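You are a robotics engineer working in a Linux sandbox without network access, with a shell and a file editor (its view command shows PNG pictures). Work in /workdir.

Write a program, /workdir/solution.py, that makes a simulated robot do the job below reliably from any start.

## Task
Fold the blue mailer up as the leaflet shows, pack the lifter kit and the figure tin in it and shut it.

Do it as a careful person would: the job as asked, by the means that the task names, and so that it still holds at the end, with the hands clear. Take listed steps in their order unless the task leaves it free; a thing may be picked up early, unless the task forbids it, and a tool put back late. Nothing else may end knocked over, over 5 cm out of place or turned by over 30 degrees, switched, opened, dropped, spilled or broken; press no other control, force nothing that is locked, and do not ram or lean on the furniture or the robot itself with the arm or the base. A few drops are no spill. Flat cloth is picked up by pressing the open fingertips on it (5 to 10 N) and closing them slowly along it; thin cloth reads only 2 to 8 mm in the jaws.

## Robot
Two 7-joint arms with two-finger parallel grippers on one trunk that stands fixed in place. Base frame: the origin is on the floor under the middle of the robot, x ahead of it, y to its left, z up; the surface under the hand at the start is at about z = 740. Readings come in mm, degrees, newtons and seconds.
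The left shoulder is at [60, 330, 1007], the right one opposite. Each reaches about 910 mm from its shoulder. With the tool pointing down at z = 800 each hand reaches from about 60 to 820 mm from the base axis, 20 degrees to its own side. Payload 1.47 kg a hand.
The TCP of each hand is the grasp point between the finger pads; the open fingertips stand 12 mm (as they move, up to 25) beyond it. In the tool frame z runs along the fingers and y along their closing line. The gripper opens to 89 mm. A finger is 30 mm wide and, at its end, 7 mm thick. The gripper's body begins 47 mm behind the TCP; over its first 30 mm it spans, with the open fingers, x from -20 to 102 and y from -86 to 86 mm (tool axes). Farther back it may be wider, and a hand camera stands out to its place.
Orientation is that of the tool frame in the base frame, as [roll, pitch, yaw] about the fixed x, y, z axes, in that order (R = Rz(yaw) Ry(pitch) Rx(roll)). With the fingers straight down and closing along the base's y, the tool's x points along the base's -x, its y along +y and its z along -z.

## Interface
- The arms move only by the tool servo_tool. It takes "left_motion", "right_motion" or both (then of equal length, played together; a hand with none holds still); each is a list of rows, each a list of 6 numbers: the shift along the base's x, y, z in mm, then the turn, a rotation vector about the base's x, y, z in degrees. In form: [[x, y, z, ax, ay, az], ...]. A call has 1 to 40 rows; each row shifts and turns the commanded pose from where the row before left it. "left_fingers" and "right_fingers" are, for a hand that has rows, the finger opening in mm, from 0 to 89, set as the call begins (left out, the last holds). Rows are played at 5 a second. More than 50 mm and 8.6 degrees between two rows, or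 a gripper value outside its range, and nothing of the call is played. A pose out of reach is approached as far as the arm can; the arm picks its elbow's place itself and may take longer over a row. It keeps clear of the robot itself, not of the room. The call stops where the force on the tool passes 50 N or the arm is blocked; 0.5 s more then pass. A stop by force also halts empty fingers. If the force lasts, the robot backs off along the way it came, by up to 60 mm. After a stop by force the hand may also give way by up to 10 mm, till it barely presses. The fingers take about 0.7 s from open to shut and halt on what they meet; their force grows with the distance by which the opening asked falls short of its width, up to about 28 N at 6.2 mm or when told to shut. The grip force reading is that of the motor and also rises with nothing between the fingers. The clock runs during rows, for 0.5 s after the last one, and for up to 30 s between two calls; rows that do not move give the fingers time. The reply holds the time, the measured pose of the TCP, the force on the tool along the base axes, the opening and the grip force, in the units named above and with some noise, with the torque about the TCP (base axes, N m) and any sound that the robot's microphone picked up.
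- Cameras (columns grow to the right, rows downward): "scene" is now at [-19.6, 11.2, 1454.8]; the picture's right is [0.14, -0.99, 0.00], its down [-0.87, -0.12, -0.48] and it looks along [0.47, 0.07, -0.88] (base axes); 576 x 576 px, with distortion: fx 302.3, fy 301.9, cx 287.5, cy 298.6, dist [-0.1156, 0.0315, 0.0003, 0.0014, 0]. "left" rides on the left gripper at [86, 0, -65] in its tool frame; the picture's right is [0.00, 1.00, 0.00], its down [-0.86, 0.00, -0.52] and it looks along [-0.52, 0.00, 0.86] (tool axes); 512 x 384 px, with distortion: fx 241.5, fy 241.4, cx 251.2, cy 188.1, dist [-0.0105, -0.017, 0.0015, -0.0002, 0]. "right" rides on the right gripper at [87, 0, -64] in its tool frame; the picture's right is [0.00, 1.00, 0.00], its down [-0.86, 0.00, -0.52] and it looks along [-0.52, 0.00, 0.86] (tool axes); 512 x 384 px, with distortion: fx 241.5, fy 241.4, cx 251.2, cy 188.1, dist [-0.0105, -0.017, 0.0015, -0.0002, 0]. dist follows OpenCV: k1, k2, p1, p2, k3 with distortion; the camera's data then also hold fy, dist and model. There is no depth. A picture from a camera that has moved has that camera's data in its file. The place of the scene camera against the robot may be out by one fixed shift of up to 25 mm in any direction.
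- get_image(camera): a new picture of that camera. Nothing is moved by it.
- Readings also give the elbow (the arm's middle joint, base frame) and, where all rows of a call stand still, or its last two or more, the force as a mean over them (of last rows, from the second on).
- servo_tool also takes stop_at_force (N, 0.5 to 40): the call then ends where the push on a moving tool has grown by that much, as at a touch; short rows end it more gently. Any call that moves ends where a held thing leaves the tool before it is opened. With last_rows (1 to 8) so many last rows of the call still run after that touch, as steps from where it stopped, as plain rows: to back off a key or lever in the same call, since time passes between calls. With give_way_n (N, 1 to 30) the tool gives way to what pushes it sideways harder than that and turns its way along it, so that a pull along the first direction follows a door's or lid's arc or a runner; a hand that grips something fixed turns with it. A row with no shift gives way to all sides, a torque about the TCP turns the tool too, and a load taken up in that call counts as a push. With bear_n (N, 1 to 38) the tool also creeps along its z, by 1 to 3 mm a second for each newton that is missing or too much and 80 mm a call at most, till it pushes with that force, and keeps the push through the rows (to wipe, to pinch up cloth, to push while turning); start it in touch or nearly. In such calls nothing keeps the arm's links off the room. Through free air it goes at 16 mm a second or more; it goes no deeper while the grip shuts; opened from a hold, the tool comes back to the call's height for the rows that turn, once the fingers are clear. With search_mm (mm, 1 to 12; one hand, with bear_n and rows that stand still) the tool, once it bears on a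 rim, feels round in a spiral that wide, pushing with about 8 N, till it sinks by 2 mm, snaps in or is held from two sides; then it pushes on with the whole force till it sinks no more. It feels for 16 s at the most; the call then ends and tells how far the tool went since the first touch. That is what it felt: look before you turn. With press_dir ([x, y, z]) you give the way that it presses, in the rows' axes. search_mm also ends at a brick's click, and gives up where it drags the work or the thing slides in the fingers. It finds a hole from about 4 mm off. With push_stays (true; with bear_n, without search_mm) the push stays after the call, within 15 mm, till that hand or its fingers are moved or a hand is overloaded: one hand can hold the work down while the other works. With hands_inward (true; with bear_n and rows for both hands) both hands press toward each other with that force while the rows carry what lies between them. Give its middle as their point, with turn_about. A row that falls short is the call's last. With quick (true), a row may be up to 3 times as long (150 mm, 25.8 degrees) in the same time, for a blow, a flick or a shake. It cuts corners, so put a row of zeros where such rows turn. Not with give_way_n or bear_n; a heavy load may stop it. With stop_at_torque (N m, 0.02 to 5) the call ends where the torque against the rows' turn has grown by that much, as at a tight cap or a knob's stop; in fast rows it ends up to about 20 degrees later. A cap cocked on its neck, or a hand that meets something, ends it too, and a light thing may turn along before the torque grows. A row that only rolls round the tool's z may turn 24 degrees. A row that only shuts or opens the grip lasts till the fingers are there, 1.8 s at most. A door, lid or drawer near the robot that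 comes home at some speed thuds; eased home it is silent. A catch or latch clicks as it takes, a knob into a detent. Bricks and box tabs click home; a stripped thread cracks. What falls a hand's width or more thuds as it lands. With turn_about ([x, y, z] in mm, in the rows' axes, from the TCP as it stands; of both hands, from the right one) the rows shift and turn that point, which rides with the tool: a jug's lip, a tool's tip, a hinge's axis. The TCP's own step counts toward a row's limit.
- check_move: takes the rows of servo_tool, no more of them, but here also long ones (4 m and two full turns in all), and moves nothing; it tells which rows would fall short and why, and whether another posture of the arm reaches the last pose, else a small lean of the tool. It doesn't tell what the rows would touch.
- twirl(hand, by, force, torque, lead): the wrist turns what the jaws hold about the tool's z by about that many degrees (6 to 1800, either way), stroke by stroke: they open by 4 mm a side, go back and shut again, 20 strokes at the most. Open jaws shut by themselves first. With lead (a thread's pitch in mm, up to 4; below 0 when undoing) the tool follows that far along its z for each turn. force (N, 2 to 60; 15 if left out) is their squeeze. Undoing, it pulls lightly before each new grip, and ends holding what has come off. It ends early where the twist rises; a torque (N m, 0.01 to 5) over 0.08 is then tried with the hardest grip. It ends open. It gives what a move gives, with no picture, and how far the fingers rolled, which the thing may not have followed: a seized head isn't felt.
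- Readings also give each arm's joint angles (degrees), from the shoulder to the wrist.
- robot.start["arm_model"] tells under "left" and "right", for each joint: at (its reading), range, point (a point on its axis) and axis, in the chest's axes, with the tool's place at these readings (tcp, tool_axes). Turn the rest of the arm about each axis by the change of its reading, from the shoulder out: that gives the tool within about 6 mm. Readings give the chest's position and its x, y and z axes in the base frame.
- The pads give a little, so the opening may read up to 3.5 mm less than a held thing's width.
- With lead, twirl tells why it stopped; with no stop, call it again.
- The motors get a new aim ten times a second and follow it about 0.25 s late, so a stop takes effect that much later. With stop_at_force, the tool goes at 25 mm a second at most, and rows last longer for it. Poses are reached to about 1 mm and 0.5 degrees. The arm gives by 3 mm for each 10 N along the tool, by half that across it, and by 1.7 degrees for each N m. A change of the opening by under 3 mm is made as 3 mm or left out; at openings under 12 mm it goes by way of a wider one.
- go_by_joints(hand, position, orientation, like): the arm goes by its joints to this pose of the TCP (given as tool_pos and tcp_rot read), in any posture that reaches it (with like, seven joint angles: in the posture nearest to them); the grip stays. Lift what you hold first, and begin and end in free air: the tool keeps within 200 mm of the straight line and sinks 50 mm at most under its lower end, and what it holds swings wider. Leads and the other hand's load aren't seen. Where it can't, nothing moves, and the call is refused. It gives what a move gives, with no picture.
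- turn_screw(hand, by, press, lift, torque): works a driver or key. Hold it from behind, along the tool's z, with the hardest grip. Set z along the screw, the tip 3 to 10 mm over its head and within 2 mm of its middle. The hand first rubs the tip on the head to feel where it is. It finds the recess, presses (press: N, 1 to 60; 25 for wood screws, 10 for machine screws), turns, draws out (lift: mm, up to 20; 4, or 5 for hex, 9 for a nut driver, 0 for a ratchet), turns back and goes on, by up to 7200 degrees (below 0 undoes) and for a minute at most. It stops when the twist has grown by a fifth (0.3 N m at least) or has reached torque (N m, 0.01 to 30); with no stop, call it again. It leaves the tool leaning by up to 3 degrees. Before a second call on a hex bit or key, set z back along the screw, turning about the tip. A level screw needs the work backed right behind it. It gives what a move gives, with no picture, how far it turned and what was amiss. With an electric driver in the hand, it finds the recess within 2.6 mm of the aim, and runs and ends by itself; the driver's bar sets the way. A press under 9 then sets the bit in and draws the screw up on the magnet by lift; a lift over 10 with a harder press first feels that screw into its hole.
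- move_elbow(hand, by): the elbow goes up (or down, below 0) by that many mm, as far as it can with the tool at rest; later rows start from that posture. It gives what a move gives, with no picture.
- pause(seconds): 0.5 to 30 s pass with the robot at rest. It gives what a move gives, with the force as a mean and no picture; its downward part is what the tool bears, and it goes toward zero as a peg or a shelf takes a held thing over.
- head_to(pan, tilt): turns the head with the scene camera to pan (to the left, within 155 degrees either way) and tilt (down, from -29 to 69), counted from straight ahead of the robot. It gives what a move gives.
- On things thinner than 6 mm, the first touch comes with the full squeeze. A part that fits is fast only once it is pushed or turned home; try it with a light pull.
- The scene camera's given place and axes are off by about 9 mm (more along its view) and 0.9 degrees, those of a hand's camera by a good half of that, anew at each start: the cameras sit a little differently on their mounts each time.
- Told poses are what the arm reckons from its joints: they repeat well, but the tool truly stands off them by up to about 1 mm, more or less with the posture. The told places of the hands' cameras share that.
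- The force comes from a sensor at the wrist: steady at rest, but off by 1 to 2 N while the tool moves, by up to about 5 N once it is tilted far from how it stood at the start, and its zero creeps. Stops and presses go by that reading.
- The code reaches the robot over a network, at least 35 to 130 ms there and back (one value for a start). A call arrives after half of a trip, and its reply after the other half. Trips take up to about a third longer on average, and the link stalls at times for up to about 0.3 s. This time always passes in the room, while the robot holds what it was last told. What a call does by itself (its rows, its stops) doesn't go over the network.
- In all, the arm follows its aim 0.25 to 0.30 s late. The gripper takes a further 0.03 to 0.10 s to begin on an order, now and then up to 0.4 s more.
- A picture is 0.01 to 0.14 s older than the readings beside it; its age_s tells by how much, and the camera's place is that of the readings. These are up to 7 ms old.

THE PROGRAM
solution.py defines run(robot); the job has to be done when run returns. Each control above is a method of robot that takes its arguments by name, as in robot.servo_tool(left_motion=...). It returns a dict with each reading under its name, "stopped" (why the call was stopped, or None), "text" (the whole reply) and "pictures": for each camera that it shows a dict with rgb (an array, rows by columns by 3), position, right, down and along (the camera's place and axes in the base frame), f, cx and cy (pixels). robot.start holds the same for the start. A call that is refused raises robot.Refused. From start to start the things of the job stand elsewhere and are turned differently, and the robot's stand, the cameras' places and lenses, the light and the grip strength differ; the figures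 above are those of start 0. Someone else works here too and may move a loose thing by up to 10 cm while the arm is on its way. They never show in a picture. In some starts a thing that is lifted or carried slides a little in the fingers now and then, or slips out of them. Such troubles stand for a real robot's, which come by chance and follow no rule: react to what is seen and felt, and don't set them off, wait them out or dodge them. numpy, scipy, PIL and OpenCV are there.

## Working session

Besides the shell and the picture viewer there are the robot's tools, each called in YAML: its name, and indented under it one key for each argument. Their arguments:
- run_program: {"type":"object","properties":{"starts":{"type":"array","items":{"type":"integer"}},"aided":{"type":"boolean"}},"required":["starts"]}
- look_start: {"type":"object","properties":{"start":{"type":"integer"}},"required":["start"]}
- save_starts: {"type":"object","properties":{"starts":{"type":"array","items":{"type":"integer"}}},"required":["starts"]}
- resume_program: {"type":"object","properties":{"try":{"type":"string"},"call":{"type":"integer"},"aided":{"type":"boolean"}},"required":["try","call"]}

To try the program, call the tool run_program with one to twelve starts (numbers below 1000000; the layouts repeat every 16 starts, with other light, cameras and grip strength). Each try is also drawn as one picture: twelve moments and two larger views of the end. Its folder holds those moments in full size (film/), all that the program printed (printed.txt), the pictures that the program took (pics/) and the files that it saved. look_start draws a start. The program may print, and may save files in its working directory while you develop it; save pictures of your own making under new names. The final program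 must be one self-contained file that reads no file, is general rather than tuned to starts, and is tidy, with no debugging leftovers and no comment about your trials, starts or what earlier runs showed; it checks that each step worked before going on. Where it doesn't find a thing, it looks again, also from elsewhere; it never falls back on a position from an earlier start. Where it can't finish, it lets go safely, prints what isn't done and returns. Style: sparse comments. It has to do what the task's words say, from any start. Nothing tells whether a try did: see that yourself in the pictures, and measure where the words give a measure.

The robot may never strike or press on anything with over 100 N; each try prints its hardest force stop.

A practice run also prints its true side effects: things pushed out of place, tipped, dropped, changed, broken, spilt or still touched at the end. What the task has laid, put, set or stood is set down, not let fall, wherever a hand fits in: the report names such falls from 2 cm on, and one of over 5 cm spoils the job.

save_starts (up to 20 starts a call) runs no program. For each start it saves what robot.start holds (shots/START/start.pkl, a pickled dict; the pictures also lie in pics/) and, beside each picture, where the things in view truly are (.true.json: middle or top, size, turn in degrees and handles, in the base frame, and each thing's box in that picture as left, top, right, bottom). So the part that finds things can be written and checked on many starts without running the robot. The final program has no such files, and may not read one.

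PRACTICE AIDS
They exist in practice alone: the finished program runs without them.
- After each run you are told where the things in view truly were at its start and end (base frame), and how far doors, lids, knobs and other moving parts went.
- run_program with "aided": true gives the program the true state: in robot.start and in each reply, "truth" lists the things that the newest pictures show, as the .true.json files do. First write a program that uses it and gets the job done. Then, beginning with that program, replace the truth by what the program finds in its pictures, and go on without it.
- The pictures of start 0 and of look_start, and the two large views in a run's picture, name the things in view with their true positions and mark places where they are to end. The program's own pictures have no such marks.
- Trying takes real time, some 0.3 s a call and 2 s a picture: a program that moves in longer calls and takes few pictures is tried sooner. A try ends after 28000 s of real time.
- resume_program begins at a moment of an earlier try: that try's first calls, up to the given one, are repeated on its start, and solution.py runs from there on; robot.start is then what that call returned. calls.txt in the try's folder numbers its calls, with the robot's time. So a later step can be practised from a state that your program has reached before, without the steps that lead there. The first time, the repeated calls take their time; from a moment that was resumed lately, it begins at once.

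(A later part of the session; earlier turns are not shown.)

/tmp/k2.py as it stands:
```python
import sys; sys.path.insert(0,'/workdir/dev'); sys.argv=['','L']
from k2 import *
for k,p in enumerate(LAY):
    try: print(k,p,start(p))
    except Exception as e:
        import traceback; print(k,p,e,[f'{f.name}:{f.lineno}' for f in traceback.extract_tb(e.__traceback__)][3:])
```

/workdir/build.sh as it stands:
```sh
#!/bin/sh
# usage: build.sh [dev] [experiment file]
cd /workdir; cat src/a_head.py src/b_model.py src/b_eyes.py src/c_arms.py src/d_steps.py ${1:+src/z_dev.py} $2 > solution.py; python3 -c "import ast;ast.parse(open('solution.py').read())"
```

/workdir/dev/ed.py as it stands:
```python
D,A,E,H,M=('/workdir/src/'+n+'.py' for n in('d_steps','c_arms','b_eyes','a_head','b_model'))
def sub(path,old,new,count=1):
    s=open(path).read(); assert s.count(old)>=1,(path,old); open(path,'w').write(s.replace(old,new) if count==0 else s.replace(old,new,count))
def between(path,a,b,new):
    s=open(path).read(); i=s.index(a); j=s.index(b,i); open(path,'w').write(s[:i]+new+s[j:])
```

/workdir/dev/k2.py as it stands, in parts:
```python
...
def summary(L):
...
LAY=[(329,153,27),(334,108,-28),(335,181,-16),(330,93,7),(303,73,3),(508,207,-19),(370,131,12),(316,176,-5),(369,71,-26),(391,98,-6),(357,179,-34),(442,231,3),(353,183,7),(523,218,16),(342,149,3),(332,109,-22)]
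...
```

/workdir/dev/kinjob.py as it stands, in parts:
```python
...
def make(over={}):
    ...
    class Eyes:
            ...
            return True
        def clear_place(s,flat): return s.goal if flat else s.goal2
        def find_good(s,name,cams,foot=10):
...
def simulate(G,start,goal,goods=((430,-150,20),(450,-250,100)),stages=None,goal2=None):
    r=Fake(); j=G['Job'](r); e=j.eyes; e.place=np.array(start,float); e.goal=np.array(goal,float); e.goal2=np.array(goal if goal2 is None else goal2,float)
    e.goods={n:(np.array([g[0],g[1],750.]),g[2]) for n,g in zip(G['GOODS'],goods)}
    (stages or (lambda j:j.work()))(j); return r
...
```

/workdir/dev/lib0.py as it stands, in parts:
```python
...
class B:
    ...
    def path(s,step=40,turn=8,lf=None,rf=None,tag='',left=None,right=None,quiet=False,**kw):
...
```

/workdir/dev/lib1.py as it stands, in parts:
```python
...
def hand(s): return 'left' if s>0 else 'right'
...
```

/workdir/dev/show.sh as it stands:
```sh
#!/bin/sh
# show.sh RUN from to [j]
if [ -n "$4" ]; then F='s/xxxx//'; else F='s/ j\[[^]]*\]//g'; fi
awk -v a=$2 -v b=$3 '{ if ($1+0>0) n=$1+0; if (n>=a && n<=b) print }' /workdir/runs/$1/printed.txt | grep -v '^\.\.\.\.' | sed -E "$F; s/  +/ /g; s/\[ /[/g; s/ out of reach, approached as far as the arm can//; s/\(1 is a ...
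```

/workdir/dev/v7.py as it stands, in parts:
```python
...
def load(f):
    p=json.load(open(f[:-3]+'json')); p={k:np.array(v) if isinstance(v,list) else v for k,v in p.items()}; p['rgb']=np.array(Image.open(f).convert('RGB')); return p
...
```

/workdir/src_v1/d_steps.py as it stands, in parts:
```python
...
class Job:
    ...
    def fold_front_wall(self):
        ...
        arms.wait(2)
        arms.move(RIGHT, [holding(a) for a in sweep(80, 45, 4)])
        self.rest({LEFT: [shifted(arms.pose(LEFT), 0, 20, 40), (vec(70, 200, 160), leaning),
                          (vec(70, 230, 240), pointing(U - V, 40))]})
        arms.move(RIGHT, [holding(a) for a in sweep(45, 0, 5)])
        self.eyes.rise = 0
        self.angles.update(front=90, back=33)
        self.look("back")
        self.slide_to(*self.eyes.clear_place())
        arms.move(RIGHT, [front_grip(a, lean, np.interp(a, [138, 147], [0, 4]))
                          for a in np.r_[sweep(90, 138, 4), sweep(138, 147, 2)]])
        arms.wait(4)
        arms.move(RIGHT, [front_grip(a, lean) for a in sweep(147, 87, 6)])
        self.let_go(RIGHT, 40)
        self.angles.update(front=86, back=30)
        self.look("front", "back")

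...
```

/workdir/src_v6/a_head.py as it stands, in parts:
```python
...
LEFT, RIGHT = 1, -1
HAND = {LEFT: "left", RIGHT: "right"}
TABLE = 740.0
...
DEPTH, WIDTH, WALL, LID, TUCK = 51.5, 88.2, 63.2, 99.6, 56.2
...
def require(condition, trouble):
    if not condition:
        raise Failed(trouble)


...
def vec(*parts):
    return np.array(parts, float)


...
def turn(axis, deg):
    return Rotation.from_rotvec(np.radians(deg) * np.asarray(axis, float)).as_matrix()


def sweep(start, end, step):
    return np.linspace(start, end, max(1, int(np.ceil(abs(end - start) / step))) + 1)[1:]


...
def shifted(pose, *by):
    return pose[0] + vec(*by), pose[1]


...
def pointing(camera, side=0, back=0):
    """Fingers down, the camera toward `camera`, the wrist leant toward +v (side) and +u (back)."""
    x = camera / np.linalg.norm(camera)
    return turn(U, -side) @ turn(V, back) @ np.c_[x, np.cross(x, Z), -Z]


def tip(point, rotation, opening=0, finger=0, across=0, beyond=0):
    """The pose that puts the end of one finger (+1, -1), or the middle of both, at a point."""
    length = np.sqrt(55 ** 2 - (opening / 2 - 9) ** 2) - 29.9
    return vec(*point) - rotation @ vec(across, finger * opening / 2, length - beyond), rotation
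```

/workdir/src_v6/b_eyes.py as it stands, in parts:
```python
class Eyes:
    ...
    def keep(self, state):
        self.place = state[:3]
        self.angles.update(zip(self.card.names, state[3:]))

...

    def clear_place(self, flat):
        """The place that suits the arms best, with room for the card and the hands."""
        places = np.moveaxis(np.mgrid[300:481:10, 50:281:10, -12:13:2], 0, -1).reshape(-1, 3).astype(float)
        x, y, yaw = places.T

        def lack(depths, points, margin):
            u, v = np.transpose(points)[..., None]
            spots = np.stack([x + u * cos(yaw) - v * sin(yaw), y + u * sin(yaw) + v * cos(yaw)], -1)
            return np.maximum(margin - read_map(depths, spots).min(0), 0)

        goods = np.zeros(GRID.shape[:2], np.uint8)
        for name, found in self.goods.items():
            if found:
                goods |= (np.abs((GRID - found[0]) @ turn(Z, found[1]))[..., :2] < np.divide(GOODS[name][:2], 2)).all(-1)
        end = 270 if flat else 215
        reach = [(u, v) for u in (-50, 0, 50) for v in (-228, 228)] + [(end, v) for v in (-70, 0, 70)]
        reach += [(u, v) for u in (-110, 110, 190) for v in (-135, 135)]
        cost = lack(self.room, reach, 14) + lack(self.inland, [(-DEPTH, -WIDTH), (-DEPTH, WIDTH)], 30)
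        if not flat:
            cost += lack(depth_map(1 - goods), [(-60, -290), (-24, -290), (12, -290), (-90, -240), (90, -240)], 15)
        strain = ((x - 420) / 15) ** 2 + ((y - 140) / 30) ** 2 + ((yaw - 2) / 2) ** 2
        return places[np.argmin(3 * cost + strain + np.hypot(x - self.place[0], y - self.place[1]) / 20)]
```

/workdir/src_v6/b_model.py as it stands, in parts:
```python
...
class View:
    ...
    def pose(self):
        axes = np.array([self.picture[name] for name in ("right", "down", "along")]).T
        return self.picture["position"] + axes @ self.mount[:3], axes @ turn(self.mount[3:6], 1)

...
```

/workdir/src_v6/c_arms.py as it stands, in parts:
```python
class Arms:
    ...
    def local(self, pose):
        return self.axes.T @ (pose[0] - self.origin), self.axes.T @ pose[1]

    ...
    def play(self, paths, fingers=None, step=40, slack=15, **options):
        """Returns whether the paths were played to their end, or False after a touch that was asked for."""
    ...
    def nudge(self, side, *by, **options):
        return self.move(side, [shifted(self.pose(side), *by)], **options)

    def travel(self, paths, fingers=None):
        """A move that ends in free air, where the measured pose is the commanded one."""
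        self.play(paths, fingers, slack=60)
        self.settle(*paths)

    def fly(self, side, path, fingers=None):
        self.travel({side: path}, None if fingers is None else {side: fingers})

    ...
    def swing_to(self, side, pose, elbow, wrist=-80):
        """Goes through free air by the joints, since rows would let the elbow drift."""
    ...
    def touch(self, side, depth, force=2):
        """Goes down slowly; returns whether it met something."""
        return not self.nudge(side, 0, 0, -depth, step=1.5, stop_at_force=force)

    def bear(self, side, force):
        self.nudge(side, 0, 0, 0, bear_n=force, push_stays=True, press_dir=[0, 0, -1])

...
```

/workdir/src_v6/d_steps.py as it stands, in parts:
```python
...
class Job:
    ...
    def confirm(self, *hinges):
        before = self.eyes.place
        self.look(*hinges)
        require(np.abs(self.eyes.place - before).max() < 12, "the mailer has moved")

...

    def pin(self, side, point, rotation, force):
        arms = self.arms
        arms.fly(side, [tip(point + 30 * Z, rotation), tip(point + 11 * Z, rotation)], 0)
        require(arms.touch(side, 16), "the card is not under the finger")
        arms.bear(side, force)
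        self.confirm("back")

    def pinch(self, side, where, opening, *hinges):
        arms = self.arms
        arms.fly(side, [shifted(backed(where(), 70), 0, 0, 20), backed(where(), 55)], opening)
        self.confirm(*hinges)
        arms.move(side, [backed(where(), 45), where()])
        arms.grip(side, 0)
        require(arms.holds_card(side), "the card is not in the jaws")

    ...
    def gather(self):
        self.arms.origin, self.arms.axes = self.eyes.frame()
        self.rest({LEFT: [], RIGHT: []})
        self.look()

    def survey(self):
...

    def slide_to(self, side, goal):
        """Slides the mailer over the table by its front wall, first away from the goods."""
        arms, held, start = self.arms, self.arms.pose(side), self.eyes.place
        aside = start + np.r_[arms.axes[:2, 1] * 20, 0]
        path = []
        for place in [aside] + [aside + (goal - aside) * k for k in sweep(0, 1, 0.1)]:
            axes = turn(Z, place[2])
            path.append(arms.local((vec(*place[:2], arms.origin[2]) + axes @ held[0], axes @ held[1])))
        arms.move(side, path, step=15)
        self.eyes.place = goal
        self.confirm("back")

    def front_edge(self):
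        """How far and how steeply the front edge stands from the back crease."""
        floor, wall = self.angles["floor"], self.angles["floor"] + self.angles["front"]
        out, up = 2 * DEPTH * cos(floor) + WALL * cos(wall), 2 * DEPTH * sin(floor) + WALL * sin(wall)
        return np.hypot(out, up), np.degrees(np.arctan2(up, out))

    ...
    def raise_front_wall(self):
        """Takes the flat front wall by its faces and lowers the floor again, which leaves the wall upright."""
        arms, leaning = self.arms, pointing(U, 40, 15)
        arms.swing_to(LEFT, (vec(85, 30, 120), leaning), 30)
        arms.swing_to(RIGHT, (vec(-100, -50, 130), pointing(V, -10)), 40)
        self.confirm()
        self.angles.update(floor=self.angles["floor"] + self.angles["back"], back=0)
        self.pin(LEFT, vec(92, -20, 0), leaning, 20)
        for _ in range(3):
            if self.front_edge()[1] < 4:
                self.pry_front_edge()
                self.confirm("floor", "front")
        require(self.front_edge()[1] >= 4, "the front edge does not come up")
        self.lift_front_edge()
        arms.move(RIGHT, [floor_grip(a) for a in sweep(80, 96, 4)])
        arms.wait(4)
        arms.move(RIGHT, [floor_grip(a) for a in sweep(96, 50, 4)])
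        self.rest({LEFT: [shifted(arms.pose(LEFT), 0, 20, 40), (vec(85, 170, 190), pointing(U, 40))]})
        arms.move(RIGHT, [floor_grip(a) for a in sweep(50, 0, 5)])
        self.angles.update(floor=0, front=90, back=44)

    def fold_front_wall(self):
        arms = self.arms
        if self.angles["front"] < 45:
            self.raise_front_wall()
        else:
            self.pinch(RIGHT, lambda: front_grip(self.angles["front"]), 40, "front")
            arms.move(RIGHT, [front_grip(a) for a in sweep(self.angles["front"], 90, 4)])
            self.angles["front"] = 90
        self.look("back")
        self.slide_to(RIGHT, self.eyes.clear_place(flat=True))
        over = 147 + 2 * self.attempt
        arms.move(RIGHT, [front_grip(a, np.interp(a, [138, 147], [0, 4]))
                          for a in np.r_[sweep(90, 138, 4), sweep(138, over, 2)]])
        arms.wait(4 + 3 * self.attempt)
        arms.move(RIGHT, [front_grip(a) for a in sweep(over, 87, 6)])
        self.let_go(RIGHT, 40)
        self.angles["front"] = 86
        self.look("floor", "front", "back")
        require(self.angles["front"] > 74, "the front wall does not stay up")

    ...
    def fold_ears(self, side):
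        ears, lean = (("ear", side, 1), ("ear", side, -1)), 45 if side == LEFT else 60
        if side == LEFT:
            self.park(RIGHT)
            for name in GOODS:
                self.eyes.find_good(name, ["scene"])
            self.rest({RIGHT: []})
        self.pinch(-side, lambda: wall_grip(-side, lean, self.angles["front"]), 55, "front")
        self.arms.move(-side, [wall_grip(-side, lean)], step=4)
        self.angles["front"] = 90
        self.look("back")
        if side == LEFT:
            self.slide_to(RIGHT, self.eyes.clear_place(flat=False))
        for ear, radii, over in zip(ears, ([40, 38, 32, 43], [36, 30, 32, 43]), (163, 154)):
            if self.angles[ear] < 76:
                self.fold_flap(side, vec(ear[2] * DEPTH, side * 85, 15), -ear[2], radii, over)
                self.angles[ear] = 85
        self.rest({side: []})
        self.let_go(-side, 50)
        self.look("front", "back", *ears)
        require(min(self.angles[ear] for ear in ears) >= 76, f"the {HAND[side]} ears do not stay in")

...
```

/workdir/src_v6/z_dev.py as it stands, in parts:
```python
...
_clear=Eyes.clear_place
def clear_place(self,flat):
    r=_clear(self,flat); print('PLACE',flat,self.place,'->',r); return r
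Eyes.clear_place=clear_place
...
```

```bash
cd /workdir; ls runs/060* ; W=300 dev/show.sh $(ls runs | grep 060 | grep 266) 1 75 j
```

```text
runs/060_start258:
calls.txt
film
film.png
log.pkl
looks.pkl
pics
printed.txt
rec.pkl
snap.pkl
solution.py

runs/060_start260:
calls.txt
film
film.png
log.pkl
looks.pkl
pics
printed.txt
rec.pkl
snap.pkl
solution.py

runs/060_start262:
calls.txt
film
film.png
log.pkl
looks.pkl
pics
printed.txt
rec.pkl
snap.pkl
solution.py

runs/060_start263:
calls.txt
film
film.png
log.pkl
looks.pkl
pics
printed.txt
rec.pkl
snap.pkl
solution.py

runs/060_start265:
calls.txt
film
film.png
log.pkl
looks.pkl
pics
printed.txt
rec.pkl
snap.pkl
solution.py

runs/060_start266:
calls.txt
film
film.png
log.pkl
looks.pkl
pics
printed.txt
rec.pkl
snap.pkl
solution.py

runs/060_start267:
calls.txt
film
film.png
log.pkl
looks.pkl
pics
printed.txt
rec.pkl
snap.pkl
solution.py

runs/060_start268:
calls.txt
film
film.png
log.pkl
looks.pkl
pics
printed.txt
rec.pkl
snap.pkl
solution.py

runs/060_start270:
calls.txt
film
film.png
log.pkl
looks.pkl
pics
printed.txt
rec.pkl
snap.pkl
solution.py

runs/060_start271:
calls.txt
film
film.png
log.pkl
looks.pkl
pics
printed.txt
rec.pkl
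snap.pkl
solution.py
1 survey:801 l[400.3 389.7 320.5] e[0.3 -0.3 0.5] F[0. -0.1 -0.2] w88.8 j[17 -27 -29 125 2 82 -126] r[399.3 -389.4 320.3] e[-0.7 0.6 0.3] F[0.3 -0.1 0. ] w88.8 j[51 -44 -50 124 -18 85 -106] 
2 park:744<survey:802 go_by_joints left [-127 45 129 124 -19 86 -105] [-19.9, 501.0, 1237.1] 
3 park:744<survey:802 go_by_joints right [-128 45 129 124 -19 85 -105] [-20.1, -501.0, 1237.0] 
6 survey:807 l[300.8 165.3 194.3] e[0.2 0.4 0.4] F[-0.3 0.2 -0.5] w88.8 j[-111 49 142 157 -23 60 -111] 
8 survey:807 l[378.2 156.9 204.3] e[0.7 -0.6 -0.7] F[0.2 -0.2 -0.4] w88.8 j[-127 36 155 156 -21 41 19] 
10 survey:807 l[366.9 192.6 201.2] e[-0.1 0. -0.3] F[-0.2 -0.2 -0.8] w88.8 j[-108 58 118 153 -25 53 -55] ELB569 
12 park:744<survey:809 go_by_joints left [-128 45 129 124 -19 85 -105] [-21.1, 500.9, 1237.0] 
13 survey:807 r[300.5 140.3 194.4] e[-0.1 -1.2 0.5] F[0. 0. 0.1] w88.8 j[-89 -8 149 116 12 49 -108] 
15 survey:807 r[377.5 148.9 204. ] e[-0. 0.1 -1. ] F[0. -0.1 0.2] w88.8 j[-75 -16 130 114 6 40 29] 
17 survey:807 r[366.8 113.9 201.4] e[-0.2 0.1 -0.1] F[0.4 -0.2 -0.2] w88.8 j[-86 -3 136 127 42 32 -71] 
19 park:744<survey:809 go_by_joints right [-127 45 129 124 -18 86 -105] [-18.0, -500.1, 1237.9] 
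CALIB True [356.7 179.5 -34.4] [[-1.8, 1.2, -2.8, -0.2, 0.3, 0.3, 0.0], [2.2, 1.0, 0.5, 0.2, 0.0, 0.1, -0.2], [-9.0, -14.8, -7.7, 0.1, -1.1, -0.2, -0.2]] {'left': 0.65, 'right': 0.64, 'scene': 0.67} [(257, 3), (203, 11), (180, 14), (217, 9), (238, 3), (233, 10), (207, 9), (257, 3)]
20 SPOT lifter kit scene (([467.6, -131.5, 750.7]), 12) miss 0.36 err (([0.6, 0.5, 1.2]), (0.7))
20 SPOT figure tin scene (([482.1, -230.9, 749.7]), 5) miss 0.23 err (([1.1, 0.1, 0.2]), (1.0))
21 rest:749<survey:813 l[-83.2 198.3 320.1] e[0.1 -0.2 0.1] F[0.1 -0.1 -0.4] w88.8 j[-128 45 129 124 -19 85 -105] r[358. -445.6 320.1] e[0.2 -1.5 0.2] F[0.1 -0. 0.1] w88.8 j[-128 45 129 124 -18 86 -105] 
22 rest:751<survey:813 go_by_joints left [-145 40 113 137 15 83 -113] [-54.1, 468.9, 1244.1] 
23 rest:751<survey:813 go_by_joints right [-83 57 114 157 -14 19 -48] [135.8, -557.1, 1183.9] 
24 rest:752<survey:813 l[-122.9 158.7 260.2] e[0.2 0. 0.1] F[0.7 -0.5 -0.8] w88.8 j[-145 40 113 137 15 83 -113] r[102.9 -171.6 260. ] e[0.3 -0.1 0.1] F[0.4 0.1 0. ] w88.8 j[-83 57 114 157 -14 19 -49] 
27 LOOK gather:797<survey:813 [356.8 179.4 -34.3] err [-0.2 0.4 -0.3] q [733 7] 0s
28 raise_front_wall:874<fold_front_wall:895 go_by_joints left [-39 36 56 111 3 76 -23] [239.0, 418.1, 1227.9] 
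29 raise_front_wall:875<fold_front_wall:895 go_by_joints right [39 20 34 114 -21 41 30] [150.9, -217.9, 1267.0] 
32 LOOK confirm:739<fold_front_wall:895 [356.6 179.2 -34.5] err [-0.4 0.2 -0.5] q [334 13] 0s
33 pin:756<fold_front_wall:895 l[97.6 -4.8 29.3] e[-0.7 0.1 0.3] F[-0.4 -0.8 0.4] w0.0 j[-29 46 49 112 -1 64 -21] 
34 pin:757<fold_front_wall:895 l[97.4 -5.3 26.7] e[-0.2 -0.5 13.4] F[-0.9 -0.3 1.7] w0.0 j[-29 46 49 112 -1 64 -21] touch
35 pin:758<fold_front_wall:895 l[97.5 -5.1 25. ] e[0.1 0.2 -1.7] F[-4.4 0. 11.7] w0.0 j[-29 46 48 112 -2 64 -21] 
38 LOOK confirm:739<fold_front_wall:895 [356.4 179.1 -34.5] err [-0.6 0.1 -0.5] q [270 16] back*=-1/-0 1s
39 pry_front_edge:838<fold_front_wall:895 r[-99.3 -30.9 32.5] e[-0.8 -0.9 -0.8] F[-0.1 0.2 -0.1] w0.0 j[43 39 30 103 -22 44 28] 
40 pry_front_edge:839<fold_front_wall:895 r[-98.7 -30.3 27.5] e[0.6 0.5 7. ] F[0.4 0. 0.8] w0.0 j[43 39 30 103 -23 44 28] touch
41 pry_front_edge:841<fold_front_wall:895 r[-124.6 -30.6 28.5] e[-0.2 -0.6 0. ] F[0.2 0. 0.2] w0.0 j[46 40 30 101 -23 44 30] 
42 pry_front_edge:842<fold_front_wall:895 r[-124. -29.9 24.7] e[0.6 0.7 2.7] F[0.3 0.1 0.6] w0.0 j[46 41 29 101 -23 44 30] touch
43 pry_front_edge:845<fold_front_wall:895 r[-118.9 -30.6 25. ] e[-2.9 -0.7 0.3] F[-2.6 -0.1 0. ] w0.0 j[45 40 30 102 -23 44 29] 
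44 pry_front_edge:849<fold_front_wall:895 r[-118. -31.2 24.9] e[-4. -1.3 0.2] F[-4.2 -0.3 0. ] w0.0 j[45 40 30 102 -23 44 29] 
45 pry_front_edge:851<fold_front_wall:895 r[-83.8 -31.2 122.1] e[-7. -1.3 2.1] F[-7. -1.8 3.4] w0.0 j[38 29 34 102 -16 54 22] 
46 pry_front_edge:853<fold_front_wall:895 r[-106.3 -30.6 120. ] e[0.6 -0.7 -0. ] F[0.3 -0.1 0.1] w0.0 j[41 30 34 100 -17 54 25] 
49 LOOK confirm:739<fold_front_wall:895 [357.5 177.6 -34. ] err [-0.5 0.6 -0. ] q [232 17] floor*=6/nan front*=1/0 back=-0/6 tilt=6 1s
50 lift_front_edge:866<fold_front_wall:895 r[-103.3 -31.8 99.2] e[-18.7 1.9 60.9] F[0. 0.1 0.3] w60.1 j[52 28 26 106 -35 49 40] !!right hand: row 3 (row 3: the arm would meet the other arm; short by 3.0 mm and 3.0 degrees)
Trouble: a pose is out of the arm's reach
51 let_go:770<retreat:785 r[-103.7 -32.1 99.4] e[-0.4 -0.4 0.2] F[0.1 -0.1 0.2] w79.9 j[52 28 26 106 -35 49 40] 
52 rest:749<retreat:785 r[-106.4 -34.6 114.1] e[11.1 135.4 -155.9] F[0. 0. 0.3] w79.9 j[51 26 26 106 -34 50 40] !!right hand: row 1 (row 1: the arm would meet the other arm; short by 20.0 mm and 0.0 degrees)
53 rest:751<retreat:785 go_by_joints right [-83 58 114 157 -13 20 -50] [134.9, -558.0, 1182.9] 
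54 rest:752<retreat:785 r[100.9 -173.3 259.7] e[-0.3 -0.3 -0.1] F[0.3 -0.1 0.2] w88.8 j[-84 57 115 157 -13 19 -49] 
55 let_go:770<retreat:785 l[97.7 -3.8 19.6] e[-0.5 1.2 -4.8] F[0.2 0.8 7.5] w21.1 j[-28 47 48 112 -2 63 -21] 
56 rest:749<retreat:785 l[47.8 169.3 262.1] e[-2.2 -0.7 -7.9] F[-0.7 -0.7 0.6] w20.1 j[-44 32 52 85 3 107 -30] 
57 rest:751<retreat:785 go_by_joints left [-145 40 113 137 15 83 -113] [-54.8, 469.9, 1243.0] 
58 rest:752<retreat:785 l[-122.2 158.8 260.5] e[-0. 0.4 0.1] F[0.5 -0.7 -0.4] w88.8 j[-145 40 113 137 15 83 -113] 
61 LOOK take_stock:789 [357.7 178.2 -34. ] err [-0.3 1.2 -0. ] q [698 11] floor*=6/nan tilt=7 4s
62 rest:749<take_stock:792 l[-121.9 158.1 260.5] e[0.1 -0.1 0. ] F[0.5 -0.7 -0.5] w88.8 j[-145 40 113 137 15 83 -113] r[101.4 -173.7 259.7] e[0.2 0.2 0. ] F[0.3 -0.3 0.2] w88.8 j[-84 57 115 157 -13 19 -49] 
63 rest:751<take_stock:792 go_by_joints left [-145 40 113 137 15 83 -113] [-54.8, 469.9, 1243.0] 
64 rest:751<take_stock:792 go_by_joints right [-84 57 115 157 -13 19 -49] [133.1, -558.1, 1183.9] 
65 rest:752<take_stock:792 l[-122.7 158.7 260.4] e[0.1 -0. 0. ] F[0.6 -0.8 -0.4] w88.8 j[-145 40 113 137 15 83 -113] r[101.5 -173.7 259.7] e[0. 0. 0.] F[0.3 -0.1 0.1] w88.8 j[-84 57 115 157 -13 19 -49] 
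68 LOOK gather:797<take_stock:792 [357.5 178.2 -34. ] err [-0.5 1.2 -0. ] q [698 12] tilt=7 0s
69 raise_front_wall:874<fold_front_wall:895 go_by_joints left [-39 36 56 110 3 76 -22] [238.9, 418.0, 1228.1] 
70 raise_front_wall:875<fold_front_wall:895 go_by_joints right [38 20 36 115 -22 41 30] [153.0, -220.0, 1267.2] 
73 LOOK confirm:739<fold_front_wall:895 [358.1 177.7 -34.1] err [0.1 0.7 -0.1] q [290 20] back=-0/6 tilt=7 0s
74 pin:756<fold_front_wall:895 l[98.5 -5.3 29.1] e[0.2 -0.5 0.1] F[-0.5 -0.8 0.4] w0.0 j[-29 46 49 112 -1 64 -21] 
75 pin:757<fold_front_wall:895 l[98.9 -5.2 26.9] e[0.4 0.1 13.8] F[-1. -0.3 1.5] w0.0 j[-29 46 49 112 -1 63 -21] touch
```

View /workdir/runs/060_start266/film.png

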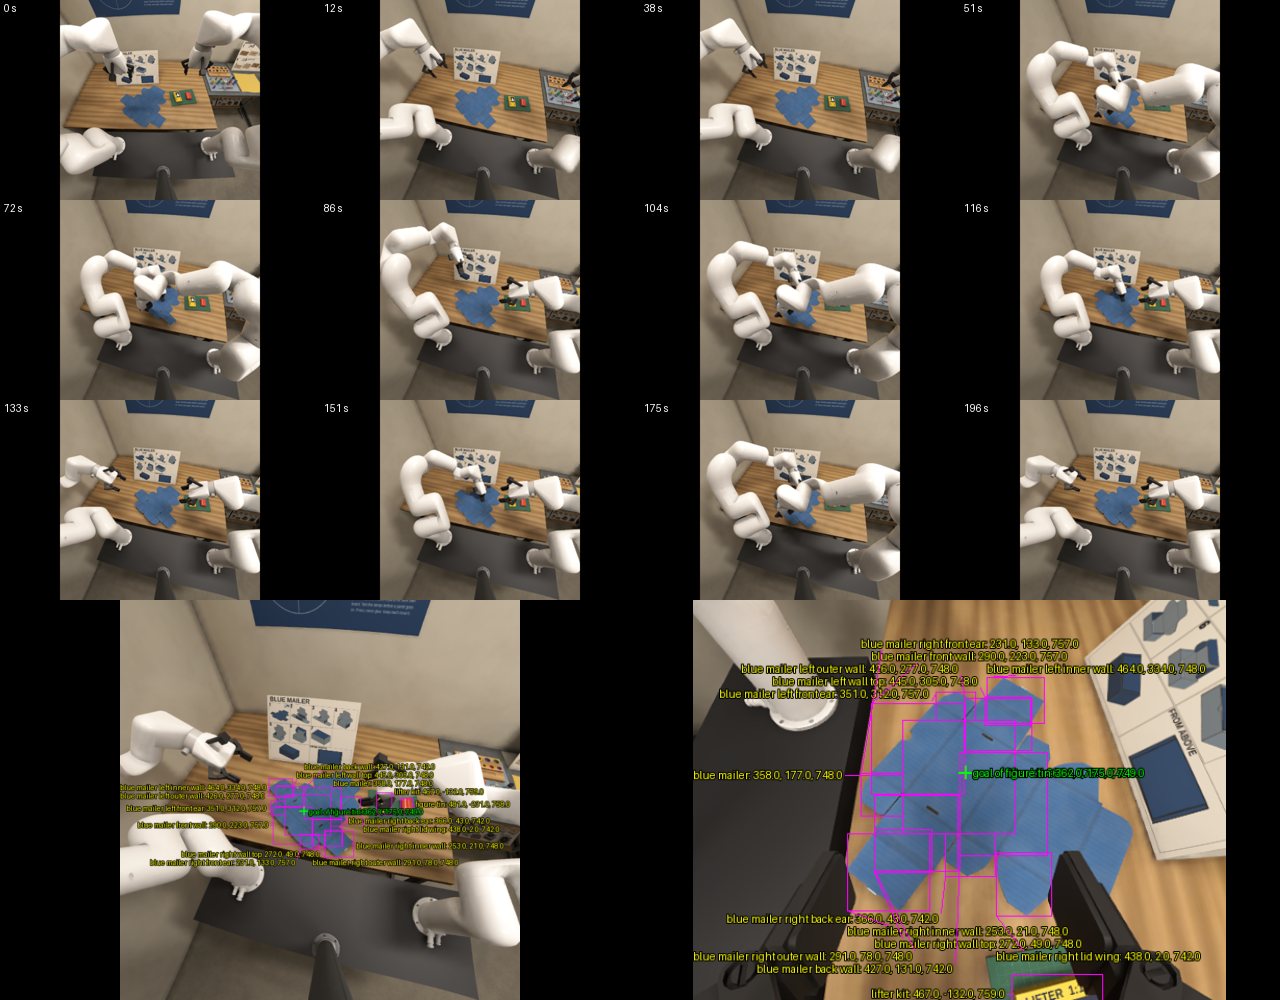

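```bash
cd /workdir; cat dev/k2.py dev/k7.py; cat dev/e19.py; cat runs/061_start260/printed.txt | cut -c1-250 | head -40; grep -h PLACE runs/060*/printed.txt runs/059*/printed.txt
```

```text
import sys; sys.path.insert(0,'/workdir/dev')
from k7 import *
from multiprocessing import Pool
G=make()
def stA(j): j.survey(); j.fold_front_wall(); j.fold_back_wall(); j.pinch(1,lambda:G['wall_grip'](1,30),55)
def summary(L):
    s=''
    S=[l for l in L if l[2]>3]
    if S: s+='S'+S[0][1][0]+S[0][0].split(':')[0][-4:]+' '
    g=min(l[5] for l in L)
    if g<168: s+=f'g{g:.0f} '
    b=min((body(l[8]),l[1][0]) for l in L[::2])
    if b[0]<168: s+=f'b{b[1]}{b[0]:.0f} '
    e=max(l[8][2:4,1].max() for l in L if l[1]=='left')
    if e>565: s+=f'e{e:.0f} '
    if max(l[6] for l in L)>32: s+='J '
    js={l[1][0]+str(i+1) for l in L for i in range(6) if min(l[3][i]-LO[i],HI[i]-l[3][i])<1}
    return (s+''.join(sorted(js)))
def code(p):
    goods=((440,min(p[1]-330,-100),20),(470,min(p[1]-420,-180),100))
    if sys.argv[1]=='A':
        try: r=simulate(G,(390,130,0),p,stages=stA)
        except Exception: return 'FAIL'
        L=r.log; L=L[[i for i,l in enumerate(L) if 'slide_to' in l[0]][0]:]
    else:
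        r=simulate(G,(390,130,0),(400,140,0),goods=goods,goal2=p); L=r.log; L=L[[i for i,l in enumerate(L) if 'slide_to' in l[0]][-1]:]
    return summary(L)[:22]
def start(p):
    r=simulate(G,p,(400,140,0),stages=lambda j:(j.survey(),j.fold_front_wall())); return summary(r.log)
LAY=[(329,153,27),(334,108,-28),(335,181,-16),(330,93,7),(303,73,3),(508,207,-19),(370,131,12),(316,176,-5),(369,71,-26),(391,98,-6),(357,179,-34),(442,231,3),(353,183,7),(523,218,16),(342,149,3),(332,109,-22)]
if __name__=='__main__':
    ys=[250,210,170,130,90]
    with Pool(2) as P:
        if sys.argv[1]=='L':
            for k,c in enumerate(P.map(start,LAY)): print(k,LAY[k],c)
        else:
          for yaw in (-5,0,5,10):
            print('yaw',yaw,'   y=',ys)
            for x in (455,430,405,380,355):
                print(x,'|'.join(f'{c:22s}' for c in P.map(code,[(x,y,yaw) for y in ys])))
import sys; sys.path.insert(0,'/workdir/dev')
from kinjob import *
def body(P):
    t=np.linspace(0,1,11)[:,None]; col=P[0]+t*[0,0,-260]; fore=np.vstack([P[3]+t*(P[4]-P[3]),P[5]+t*(P[6]-P[5])])
    return np.sqrt(((col[:,None]-fore[None])**2).sum(-1).min())
def table(r,hand):
    out=[]
    for l in r.log:
        if l[1]!=hand: continue
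        k=l[0].split('<')[0].split(':')[0]+'<'+l[0].split('<')[-1].split(':')[0]
        if not out or out[-1][0]!=k: out.append((k,[]))
        out[-1][1].append(l)
    for k,L in out:
        q=np.array([l[3] for l in L]); P=np.array([l[8] for l in L]); sg=1 if hand=='left' else -1
        print(f"{k:32s} sw {L[0][4]:4.0f}->{L[-1][4]:4.0f} elbow y{(sg*P[:,2:4,1]).max():4.0f} z{P[-1,3,2]:5.0f} wrist y{(sg*P[:,5,1]).max():4.0f} body{min(body(p) for p in P):4.0f} gap{min(l[5] for l in L):4.0f} j2 {q[:,1].max():4.0f} j7 {q[:,6].min():4.0f}",'SHORT'*int(max(l[2] for l in L)>3))
if __name__=='__main__':
    G=make(eval(sys.argv[3]) if len(sys.argv)>3 else {}); p=eval(sys.argv[1])
    table(simulate(G,p,p,goods=((440,p[1]-330,20),(470,p[1]-420,100))),sys.argv[2])
def run(robot):
    b=B(robot); locate(b)
    R=tool(D,x=V)
    b.seq('right',[at([-42,0,90],R)]*3+[at([-42,0,68],R)],f=0,tag='over')
    for k in range(5):
        b.by('right',[0,0,-2],step=1,tag='press'); see(b)
        if b.force('right')[2]>14: break
    b.by('right',[0,0,40],tag='up'); see(b)
    b.path(left=[(b.cmd('left')[0]+[0,15,20],None),([0,250,200],None)],right=[([-40,-50,200],None),([0,-250,220],None)],quiet=True); wait(b,20); see(b)
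   TRUE [303.0, 73.0, 742.0] -87.0 tilt 0 {}
40 _work:1350  l[97.9 -4.5 28.2] e[-0.1  0.3 -6.9] F[-0.2 -0.2  0. ] w0.0 j[-44  40  63 141  17  24  -4] 
41 _work:1350  l[98.2 -4.7 27.2] e[0.2 0.1 6.1] F[-0.  -0.3  0.8] w0.0 j[-44  40  63 141  17  24  -4] touch
42 _work:1350  l[98.2 -4.7 26.8] e[0.  0.  1.1] F[-0.5 -0.2  3.1] w0.0 j[-44  40  63 141  17  24  -4] 
43 _work:1350  l[102.3  -4.6  26.5] e[-0.9  0.   0.8] F[-1.9 -0.7  4. ] w0.0 j[-44  41  62 140  16  25  -4] 
44 _work:1350  l[107.8  -4.8  26.5] e[-0.4 -0.1  0.8] F[-2.  0.  4.] w0.0 j[-43  41  62 139  16  26  -4] 
45 _work:1350  l[112.3  -5.4  26.6] e[-0.8 -0.7  0.9] F[-1.6 -1.1  3.4] w0.0 j[-43  41  61 138  16  26  -4] 
   TRUE [316.0, 73.0, 742.0] -87.0 tilt 0 {}
47 _work:1350  l[113.3  -4.5  40.3] e[ 0.1  0.2 -0.4] F[ 0.1 -0.3  0.1] w0.0 j[-45  39  63 138  17  27  -3] 
50 LOOK _work:1350 [315.7  74.1   3.5] err [-0.3  0.1  0.5] q [303  23]   0s
51 _work:1350  r[-98.9 -29.6  33.2] e[-0.4  0.4 -0.1] F[-0.1 -0.4  0.1] w0.0 j[-54 -20 122 140  35  35 -54] 
52 _work:1350  r[-97.9 -30.5  27.7] e[ 0.9 -1.   6.5] F[-0.3  0.   0.3] w0.0 j[-55 -20 123 140  36  35 -55] touch
53 _work:1350  r[-124.4  -29.6   28.8] e[0.  0.4 0.1] F[-0.1  0.   0.2] w0.0 j[-50 -18 122 143  35  34 -51] 
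54 _work:1350  r[-124.9  -30.2   25.9] e[-0.5 -0.2  0.2] F[-0.2  0.2 -0.3] w0.0 j[-50 -19 122 143  36  33 -51] 
55 _work:1350  r[-118.3  -30.2   26.1] e[-0.9 -0.2  0.4] F[-0.6 -0.3  0.2] w0.0 j[-51 -19 122 142  36  33 -52] 
56 _work:1350  r[-111.4  -29.9   26.5] e[-1.   0.1  0.8] F[-1.4  0.7  2.5] w0.0 j[-52 -20 123 142  36  34 -53] 
57 _work:1350  r[-104.7  -30.4   26.6] e[-1.3 -0.4  0.9] F[-2.1 -1.3  4.6] w0.0 j[-54 -20 123 141  37  34 -54] 
   TRUE [329.0, 75.0, 742.0] -86.0 tilt 0 {}
..........................................................................................................................................................................................................................................................
PLACE True [334.5 174.3 -15. ] -> [410. 200.   2.]
PLACE False [408.9 192.6   2.4] -> [420. 230.   2.]
PLACE True [307.7  70.1   4. ] -> [390. 140.   2.]
PLACE False [389.3 132.9   3.2] -> [410. 140.   2.]
PLACE True [375.7 127.7  11.6] -> [370. 170.   0.]
PLACE False [367.6 161.3   1.2] -> [410. 150.   2.]
PLACE True [319.2 170.6  -6. ] -> [370. 100.   2.]
PLACE False [366.7  94.1   2.8] -> [410. 140.   2.]
PLACE True [393.5  92.8  -5.5] -> [400. 120.   2.]
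PLACE False [399.7 115.7   2.7] -> [420. 130.   2.]
PLACE True [448.5 226.8   2.1] -> [420. 200.   2.]
PLACE False [418.5 192.4   2.6] -> [410. 200.   0.]
PLACE True [355.9 180.1   6.7] -> [370. 210.   2.]
PLACE False [369.6 204.3   2.4] -> [410. 230.   0.]
PLACE True [347.7 144.7   2.6] -> [410. 140.   2.]
PLACE False [409.9 134.9   2.8] -> [420. 150.   2.]
PLACE True [335.7 102.5 -22.1] -> [370. 130.   2.]
PLACE False [372.1 125.6   2.6] -> [410. 130.   2.]
PLACE True [335.3 150.7  27.2] -> [370. 210.   0.]
PLACE False [366.6 204.3   1.9] -> [390. 200.   2.]
PLACE True [334.6 102.6 -27.6] -> [400. 210.   4.]
PLACE False [397.7 204.6   4.4] -> [410. 160.   2.]
PLACE True [334.8 173.5 -15.6] -> [410. 200.   2.]
PLACE False [407.1 193.3   1.8] -> [420. 230.   2.]
PLACE True [335.9  85.    6.2] -> [370. 120.   2.]
PLACE False [366.6 112.1   2.6] -> [410. 130.   2.]
PLACE True [371.   63.4 -25.5] -> [390. 120.   2.]
PLACE False [387.3 113.1   2.4] -> [420. 130.   2.]
PLACE True [530.  215.5  15.5] -> [430. 160.   2.]
PLACE False [429.6 154.5   2.9] -> [420. 160.   0.]
```

```bash
cd /workdir; cat > /tmp/p.py <<'EOF'
import sys; sys.path.insert(0,'/workdir/dev')
from ed import *
between(D,'    def slide_to(','    def front_edge(','''    def slide(self, goal, *sides):
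        """Slides the mailer over the table with the hands that are on it, first away from the goods."""
        def riding(pose, place):
            axes = turn(Z, place[2])
            return arms.local((vec(*place[:2], TABLE) + axes @ pose[0], axes @ pose[1]))

        arms = self.arms
        aside = self.eyes.place + np.r_[arms.axes[:2, 1] * 20, 0]
        places = [aside] + [aside + (goal - aside) * k for k in sweep(0, 1, 0.1)]
        arms.play({side: [riding(arms.pose(side), place) for place in places] for side in sides}, step=15)
        self.eyes.place = goal

    def reach_over_blank(self):
        self.arms.swing_to(LEFT, (vec(85, 30, 120), pointing(U, 40, 15)), 30)
        self.arms.swing_to(RIGHT, (vec(-100, -50, 130), pointing(V, -10)), 40)
        self.confirm()

    def draw_blank(self, goal):
        """Draws the flat card along under a fingertip of each hand."""
        arms = self.arms
        self.reach_over_blank()
        for side, u in (LEFT, 92), (RIGHT, -40):
            self.feel_for(side, vec(u, -20, 0), arms.pose(side)[1])
            arms.nudge(side, 0, 0, -2.5, step=1.5)
        self.slide(goal, LEFT, RIGHT)
        arms.travel({side: [shifted(arms.pose(side), 0, 0, 15), shifted(arms.pose(side), 0, 30 * side, 90)] for side in HAND})
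        self.gather()

''')
between(D,'    def pin(','    def pinch(','''    def feel_for(self, side, point, rotation):
        self.arms.fly(side, [tip(point + 30 * Z, rotation), tip(point + 11 * Z, rotation)], 0)
        require(self.arms.touch(side, 16), "the card is not under the finger")

    def pin(self, side, point, rotation, force):
        self.feel_for(side, point, rotation)
        self.arms.bear(side, force)
        self.confirm("back")

''')
sub(D,'''        arms, leaning = self.arms, pointing(U, 40, 15)
        arms.swing_to(LEFT, (vec(85, 30, 120), leaning), 30)
        arms.swing_to(RIGHT, (vec(-100, -50, 130), pointing(V, -10)), 40)
        self.confirm()
        self.angles.update(floor=self.angles["floor"] + self.angles["back"], back=0)
        self.pin(LEFT, vec(92, -20, 0), leaning, 20)
''','''        arms, goal = self.arms, self.eyes.clear_place(flat=True)
        self.angles.update(floor=self.angles["floor"] + self.angles["back"], back=0)
        if self.front_edge()[1] < 4 and (np.abs(goal - self.eyes.place) > (20, 30, 6)).any():
            self.draw_blank(goal)
        self.reach_over_blank()
        self.angles.update(floor=self.angles["floor"] + self.angles["back"], back=0)
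        self.pin(LEFT, vec(92, -20, 0), pointing(U, 40, 15), 20)
''')
sub(D,'''        self.slide_to(RIGHT, self.eyes.clear_place(flat=True))
''','''        self.slide(self.eyes.clear_place(flat=True), RIGHT)
        self.confirm("back")
''')
sub(D,'''            self.slide_to(RIGHT, self.eyes.clear_place(flat=False))
''','''            self.slide(self.eyes.clear_place(flat=False), RIGHT)
            self.confirm("back")
''')
EOF
python3 /tmp/p.py; ./build.sh dev
cat > /tmp/m.py <<'EOF'
import sys,pickle,glob,numpy as np
G={}
exec(''.join(open(f'/workdir/src/{n}.py').read() for n in('a_head','b_model','b_eyes')),G)
class R: pass
seen=set()
for d in sorted(glob.glob('/workdir/runs/0[56][0-9]_start*'),reverse=True):
    k=int(d.split('start')[1])%16
    if k in seen: continue
    try: S=pickle.load(open(d+'/snap.pkl','rb')); L=pickle.load(open(d+'/looks.pkl','rb'))
    except Exception: continue
    if not S['maps'] or not L or L[0]['n']>40: continue
    seen.add(k); e=G['Eyes'](R()); e.inland,e.room=(np.float32(m) for m in S['maps']); e.keep(L[0]['after']); e.goods=S[L[0]['n']]['goods']
    g=e.clear_place(True)
    f=lambda p,u,v: float(G['read_map'](e.inland,p[:2]+(G['turn'](G['Z'],p[2])@[u,v,0])[:2]))
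    print(k,d[-12:],e.place.round(),g,'inland pry',f(e.place,-122,-30),'->',f(g,-122,-30),'floor',f(e.place,-40,-20))
EOF
export OMP_NUM_THREADS=1; python3 /tmp/m.py | sort -n
```

```text
0 059_start256 [329. 153.  27.] [370. 210.   0.] inland pry 48.0 -> 64.0 floor 100.0
1 059_start257 [335. 107. -28.] [400. 210.   4.] inland pry 32.0 -> 100.0 floor 100.0
2 060_start258 [335. 180. -16.] [410. 200.   2.] inland pry -28.0 -> 56.0 floor 60.0
3 059_start259 [330.  94.   7.] [370. 130.   2.] inland pry 28.0 -> 64.0 floor 100.0
4 060_start260 [303.  74.   4.] [390. 140.   2.] inland pry -4.0 -> 84.0 floor 80.0
5 058_start245 [508. 208. -19.] [430. 160.   2.] inland pry 48.0 -> -28.0 floor 100.0
6 060_start262 [370. 131.  12.] [370. 170.   0.] inland pry 76.0 -> 68.0 floor 100.0
7 060_start263 [316. 175.  -6.] [370. 100.   2.] inland pry 12.0 -> 68.0 floor 96.0
8 059_start264 [369.  70. -26.] [390. 120.   2.] inland pry 64.0 -> 84.0 floor 100.0
9 060_start265 [391.  98.  -6.] [400. 120.   2.] inland pry 36.0 -> 48.0 floor 100.0
10 060_start266 [357. 179. -34.] [350. 170.   2.] inland pry 56.0 -> 44.0 floor 100.0
11 060_start267 [442. 231.   3.] [420. 200.   2.] inland pry 88.0 -> 68.0 floor 100.0
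12 060_start268 [352. 184.   7.] [370. 210.   2.] inland pry 56.0 -> 68.0 floor 100.0
13 059_start269 [522. 219.  16.] [430. 160.   2.] inland pry 76.0 -> -32.0 floor 100.0
14 060_start270 [343. 149.   3.] [410. 140.   2.] inland pry -12.0 -> 56.0 floor 72.0
15 060_start271 [332. 109. -22.] [370. 130.   2.] inland pry 24.0 -> 64.0 floor 100.0
```

```bash
cd /workdir; cat > /tmp/p.py <<'EOF'
import sys; sys.path.insert(0,'/workdir/dev')
from ed import *
sub(E,'def clear_place(self, flat):','def clear_place(self):')
sub(E,'np.mgrid[300:481:10,','np.mgrid[300:551:10,')
sub(E,'end = 270 if flat else 215','end = 270 if self.angles["back"] < 60 else 215')
sub(E,'''        if not flat:
''','''        if self.angles["front"] < 45:
            cost += lack(self.inland, [(-DEPTH - WALL, -30)], 28)
        if self.angles["back"] >= 60:
''')
sub(D,'clear_place(flat=True)','clear_place()',0)
sub(D,'clear_place(flat=False)','clear_place()',0)
sub('/workdir/src/z_dev.py','''def clear_place(self,flat):
    r=_clear(self,flat); print('PLACE',flat,self.place,'->',r); return r''','''def clear_place(self):
    r=_clear(self); print('PLACE',self.place,'->',r); return r''')
sub('/workdir/dev/kinjob.py',"def clear_place(s,flat): return s.goal if flat else s.goal2","def clear_place(s): return s.goal if s.angles['back']<60 else s.goal2")
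EOF
python3 /tmp/p.py; ./build.sh dev; sed -i 's/clear_place(True)/clear_place()/' /tmp/m.py; export OMP_NUM_THREADS=1; python3 /tmp/m.py | sort -n; grep -h 'LOOK.*fold_front_wall' runs/060*/printed.txt | grep -o 'back\*=[-0-9/]*' | sort | uniq -c | sort -k2 | tail -50 | tr '\n' ' '
```

```text
0 059_start256 [329. 153.  27.] [370. 210.   0.] inland pry 48.0 -> 64.0 floor 100.0
1 059_start257 [335. 107. -28.] [400. 210.   4.] inland pry 32.0 -> 100.0 floor 100.0
2 060_start258 [335. 180. -16.] [410. 200.   2.] inland pry -28.0 -> 56.0 floor 60.0
3 059_start259 [330.  94.   7.] [370. 130.   2.] inland pry 28.0 -> 64.0 floor 100.0
4 060_start260 [303.  74.   4.] [390. 140.   2.] inland pry -4.0 -> 84.0 floor 80.0
5 058_start245 [508. 208. -19.] [470. 160.   6.] inland pry 48.0 -> 20.0 floor 100.0
6 060_start262 [370. 131.  12.] [370. 170.   0.] inland pry 76.0 -> 68.0 floor 100.0
7 060_start263 [316. 175.  -6.] [370. 100.   2.] inland pry 12.0 -> 68.0 floor 96.0
8 059_start264 [369.  70. -26.] [390. 120.   2.] inland pry 64.0 -> 84.0 floor 100.0
9 060_start265 [391.  98.  -6.] [400. 120.   2.] inland pry 36.0 -> 48.0 floor 100.0
10 060_start266 [357. 179. -34.] [350. 170.   2.] inland pry 56.0 -> 44.0 floor 100.0
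11 060_start267 [442. 231.   3.] [420. 200.   2.] inland pry 88.0 -> 68.0 floor 100.0
12 060_start268 [352. 184.   7.] [370. 210.   2.] inland pry 56.0 -> 68.0 floor 100.0
13 059_start269 [522. 219.  16.] [480. 180.   2.] inland pry 76.0 -> 24.0 floor 100.0
14 060_start270 [343. 149.   3.] [410. 140.   2.] inland pry -12.0 -> 56.0 floor 72.0
15 060_start271 [332. 109. -22.] [370. 130.   2.] inland pry 24.0 -> 64.0 floor 100.0
      5 back*=-0/-0       1 back*=-0/6       4 back*=-1/-0       1 back*=-1/0       2 back*=-1/6       1 back*=0/-0       1 back*=1/       1 back*=1/3       1 back*=17/17       1 back*=36/       5 back*=37/       2 back*=38/       1 back*=39/40       1 back*=40/41       2 back*=40/42       1 back*=41/43       1 back*=42/43       4 back*=42/44       1 back*=43/44       4 back*=43/45       1 back*=44/44 
```

```bash
cd /workdir; cat >> /tmp/m.py <<'EOF'
    pts=e.card.points[e.card.cut]; s=e.place; aside=s+np.r_[G['turn'](G['Z'],s[2])[:2,1]*20,0]
    path=[s,aside]+[aside+(g-aside)*t for t in np.linspace(0,1,6)[1:]]
    print(k,'      room',[int(G['read_map'](e.room,(p[:2]+(pts@G['turn'](G['Z'],p[2]).T)[:,:2])).min()) for p in path])
EOF
export OMP_NUM_THREADS=1; python3 /tmp/m.py | sort -n | grep room
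```

```text
0       room [8, 28, 28, 30, 34, 28, 16]
1       room [55, 43, 20, 8, 4, -12, 12]
2       room [12, 23, 20, 20, 24, 24, 24]
3       room [56, 56, 48, 40, 32, 24, 16]
4       room [40, 60, 68, 61, 47, 33, 19]
5       room [35, 21, 28, 33, 42, 40, 28]
6       room [12, 16, 12, 12, 12, 16, 16]
7       room [49, 43, 37, 30, 25, 20, 14]
8       room [44, 32, 28, 20, 16, 16, 16]
9       room [28, 28, 28, 24, 21, 23, 20]
10       room [28, 16, 8, 4, 8, 12, 16]
11       room [8, 8, 12, 16, 24, 28, 24]
12       room [8, 25, 25, 25, 24, 20, 16]
13       room [24, 28, 36, 44, 50, 41, 31]
14       room [64, 84, 78, 72, 68, 59, 43]
15       room [60, 51, 40, 32, 24, 20, 16]
```

```bash
cd /workdir; cat > dev/k16.py <<'EOF'
import sys; sys.path.insert(0,'/workdir/dev'); sys.argv=['','L']
from k2 import *
GOAL=[(370,210,0),(400,210,4),(410,200,2),(370,130,2),(390,140,2),(470,160,6),(370,170,0),(370,100,2),(390,120,2),(400,120,2),(350,170,2),(420,200,2),(370,210,2),(480,180,2),(410,140,2),(370,130,2)]
def one(k):
    try:
        r=simulate(G,LAY[k],GOAL[k],stages=lambda j:(j.survey(),j.fold_front_wall()))
        L=[l for l in r.log if 'survey' not in l[0] and 'park' not in l[0]]
        m=min(L,key=lambda l:l[5])
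        return summary(L)+f' mingap {m[5]:.0f} {m[0]}'
    except Exception as e:
        import traceback; return str(e)+str([f'{f.name}:{f.lineno}' for f in traceback.extract_tb(e.__traceback__)][3:])
with Pool(2) as P:
    for k,c in enumerate(P.map(one,range(16))): print(k,LAY[k],c)
EOF
export OMP_NUM_THREADS=1; time python3 dev/k16.py
```

```text
0 (329, 153, 27) J  mingap 229 slide:184<draw_blank:199
1 (334, 108, -28)  mingap 229 slide:184<draw_blank:199
2 (335, 181, -16)  mingap 229 slide:184<draw_blank:199
3 (330, 93, 7)  mingap 229 slide:184<draw_blank:199
4 (303, 73, 3) J  mingap 229 slide:184<draw_blank:199
5 (508, 207, -19) a pose is out of the arm's reach['fold_front_wall:280', 'move:74', 'play:70']
6 (370, 131, 12)  mingap 229 slide:184<draw_blank:199
7 (316, 176, -5)  mingap 229 draw_blank:200<raise_front_wall:251
8 (369, 71, -26)  mingap 229 draw_blank:200<raise_front_wall:251
9 (391, 98, -6)  mingap 229 draw_blank:200<raise_front_wall:251
10 (357, 179, -34)  mingap 217 draw_blank:198<raise_front_wall:251
11 (442, 231, 3)  mingap 229 draw_blank:200<raise_front_wall:251
12 (353, 183, 7)  mingap 248 pry_front_edge:226<raise_front_wall:257
13 (523, 218, 16) a pose is out of the arm's reach['fold_front_wall:280', 'move:74', 'play:70']
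14 (342, 149, 3)  mingap 229 slide:184<draw_blank:199
15 (332, 109, -22)  mingap 229 draw_blank:200<raise_front_wall:251
real	0m3.688s
user	0m6.738s
sys	0m0.043s
```

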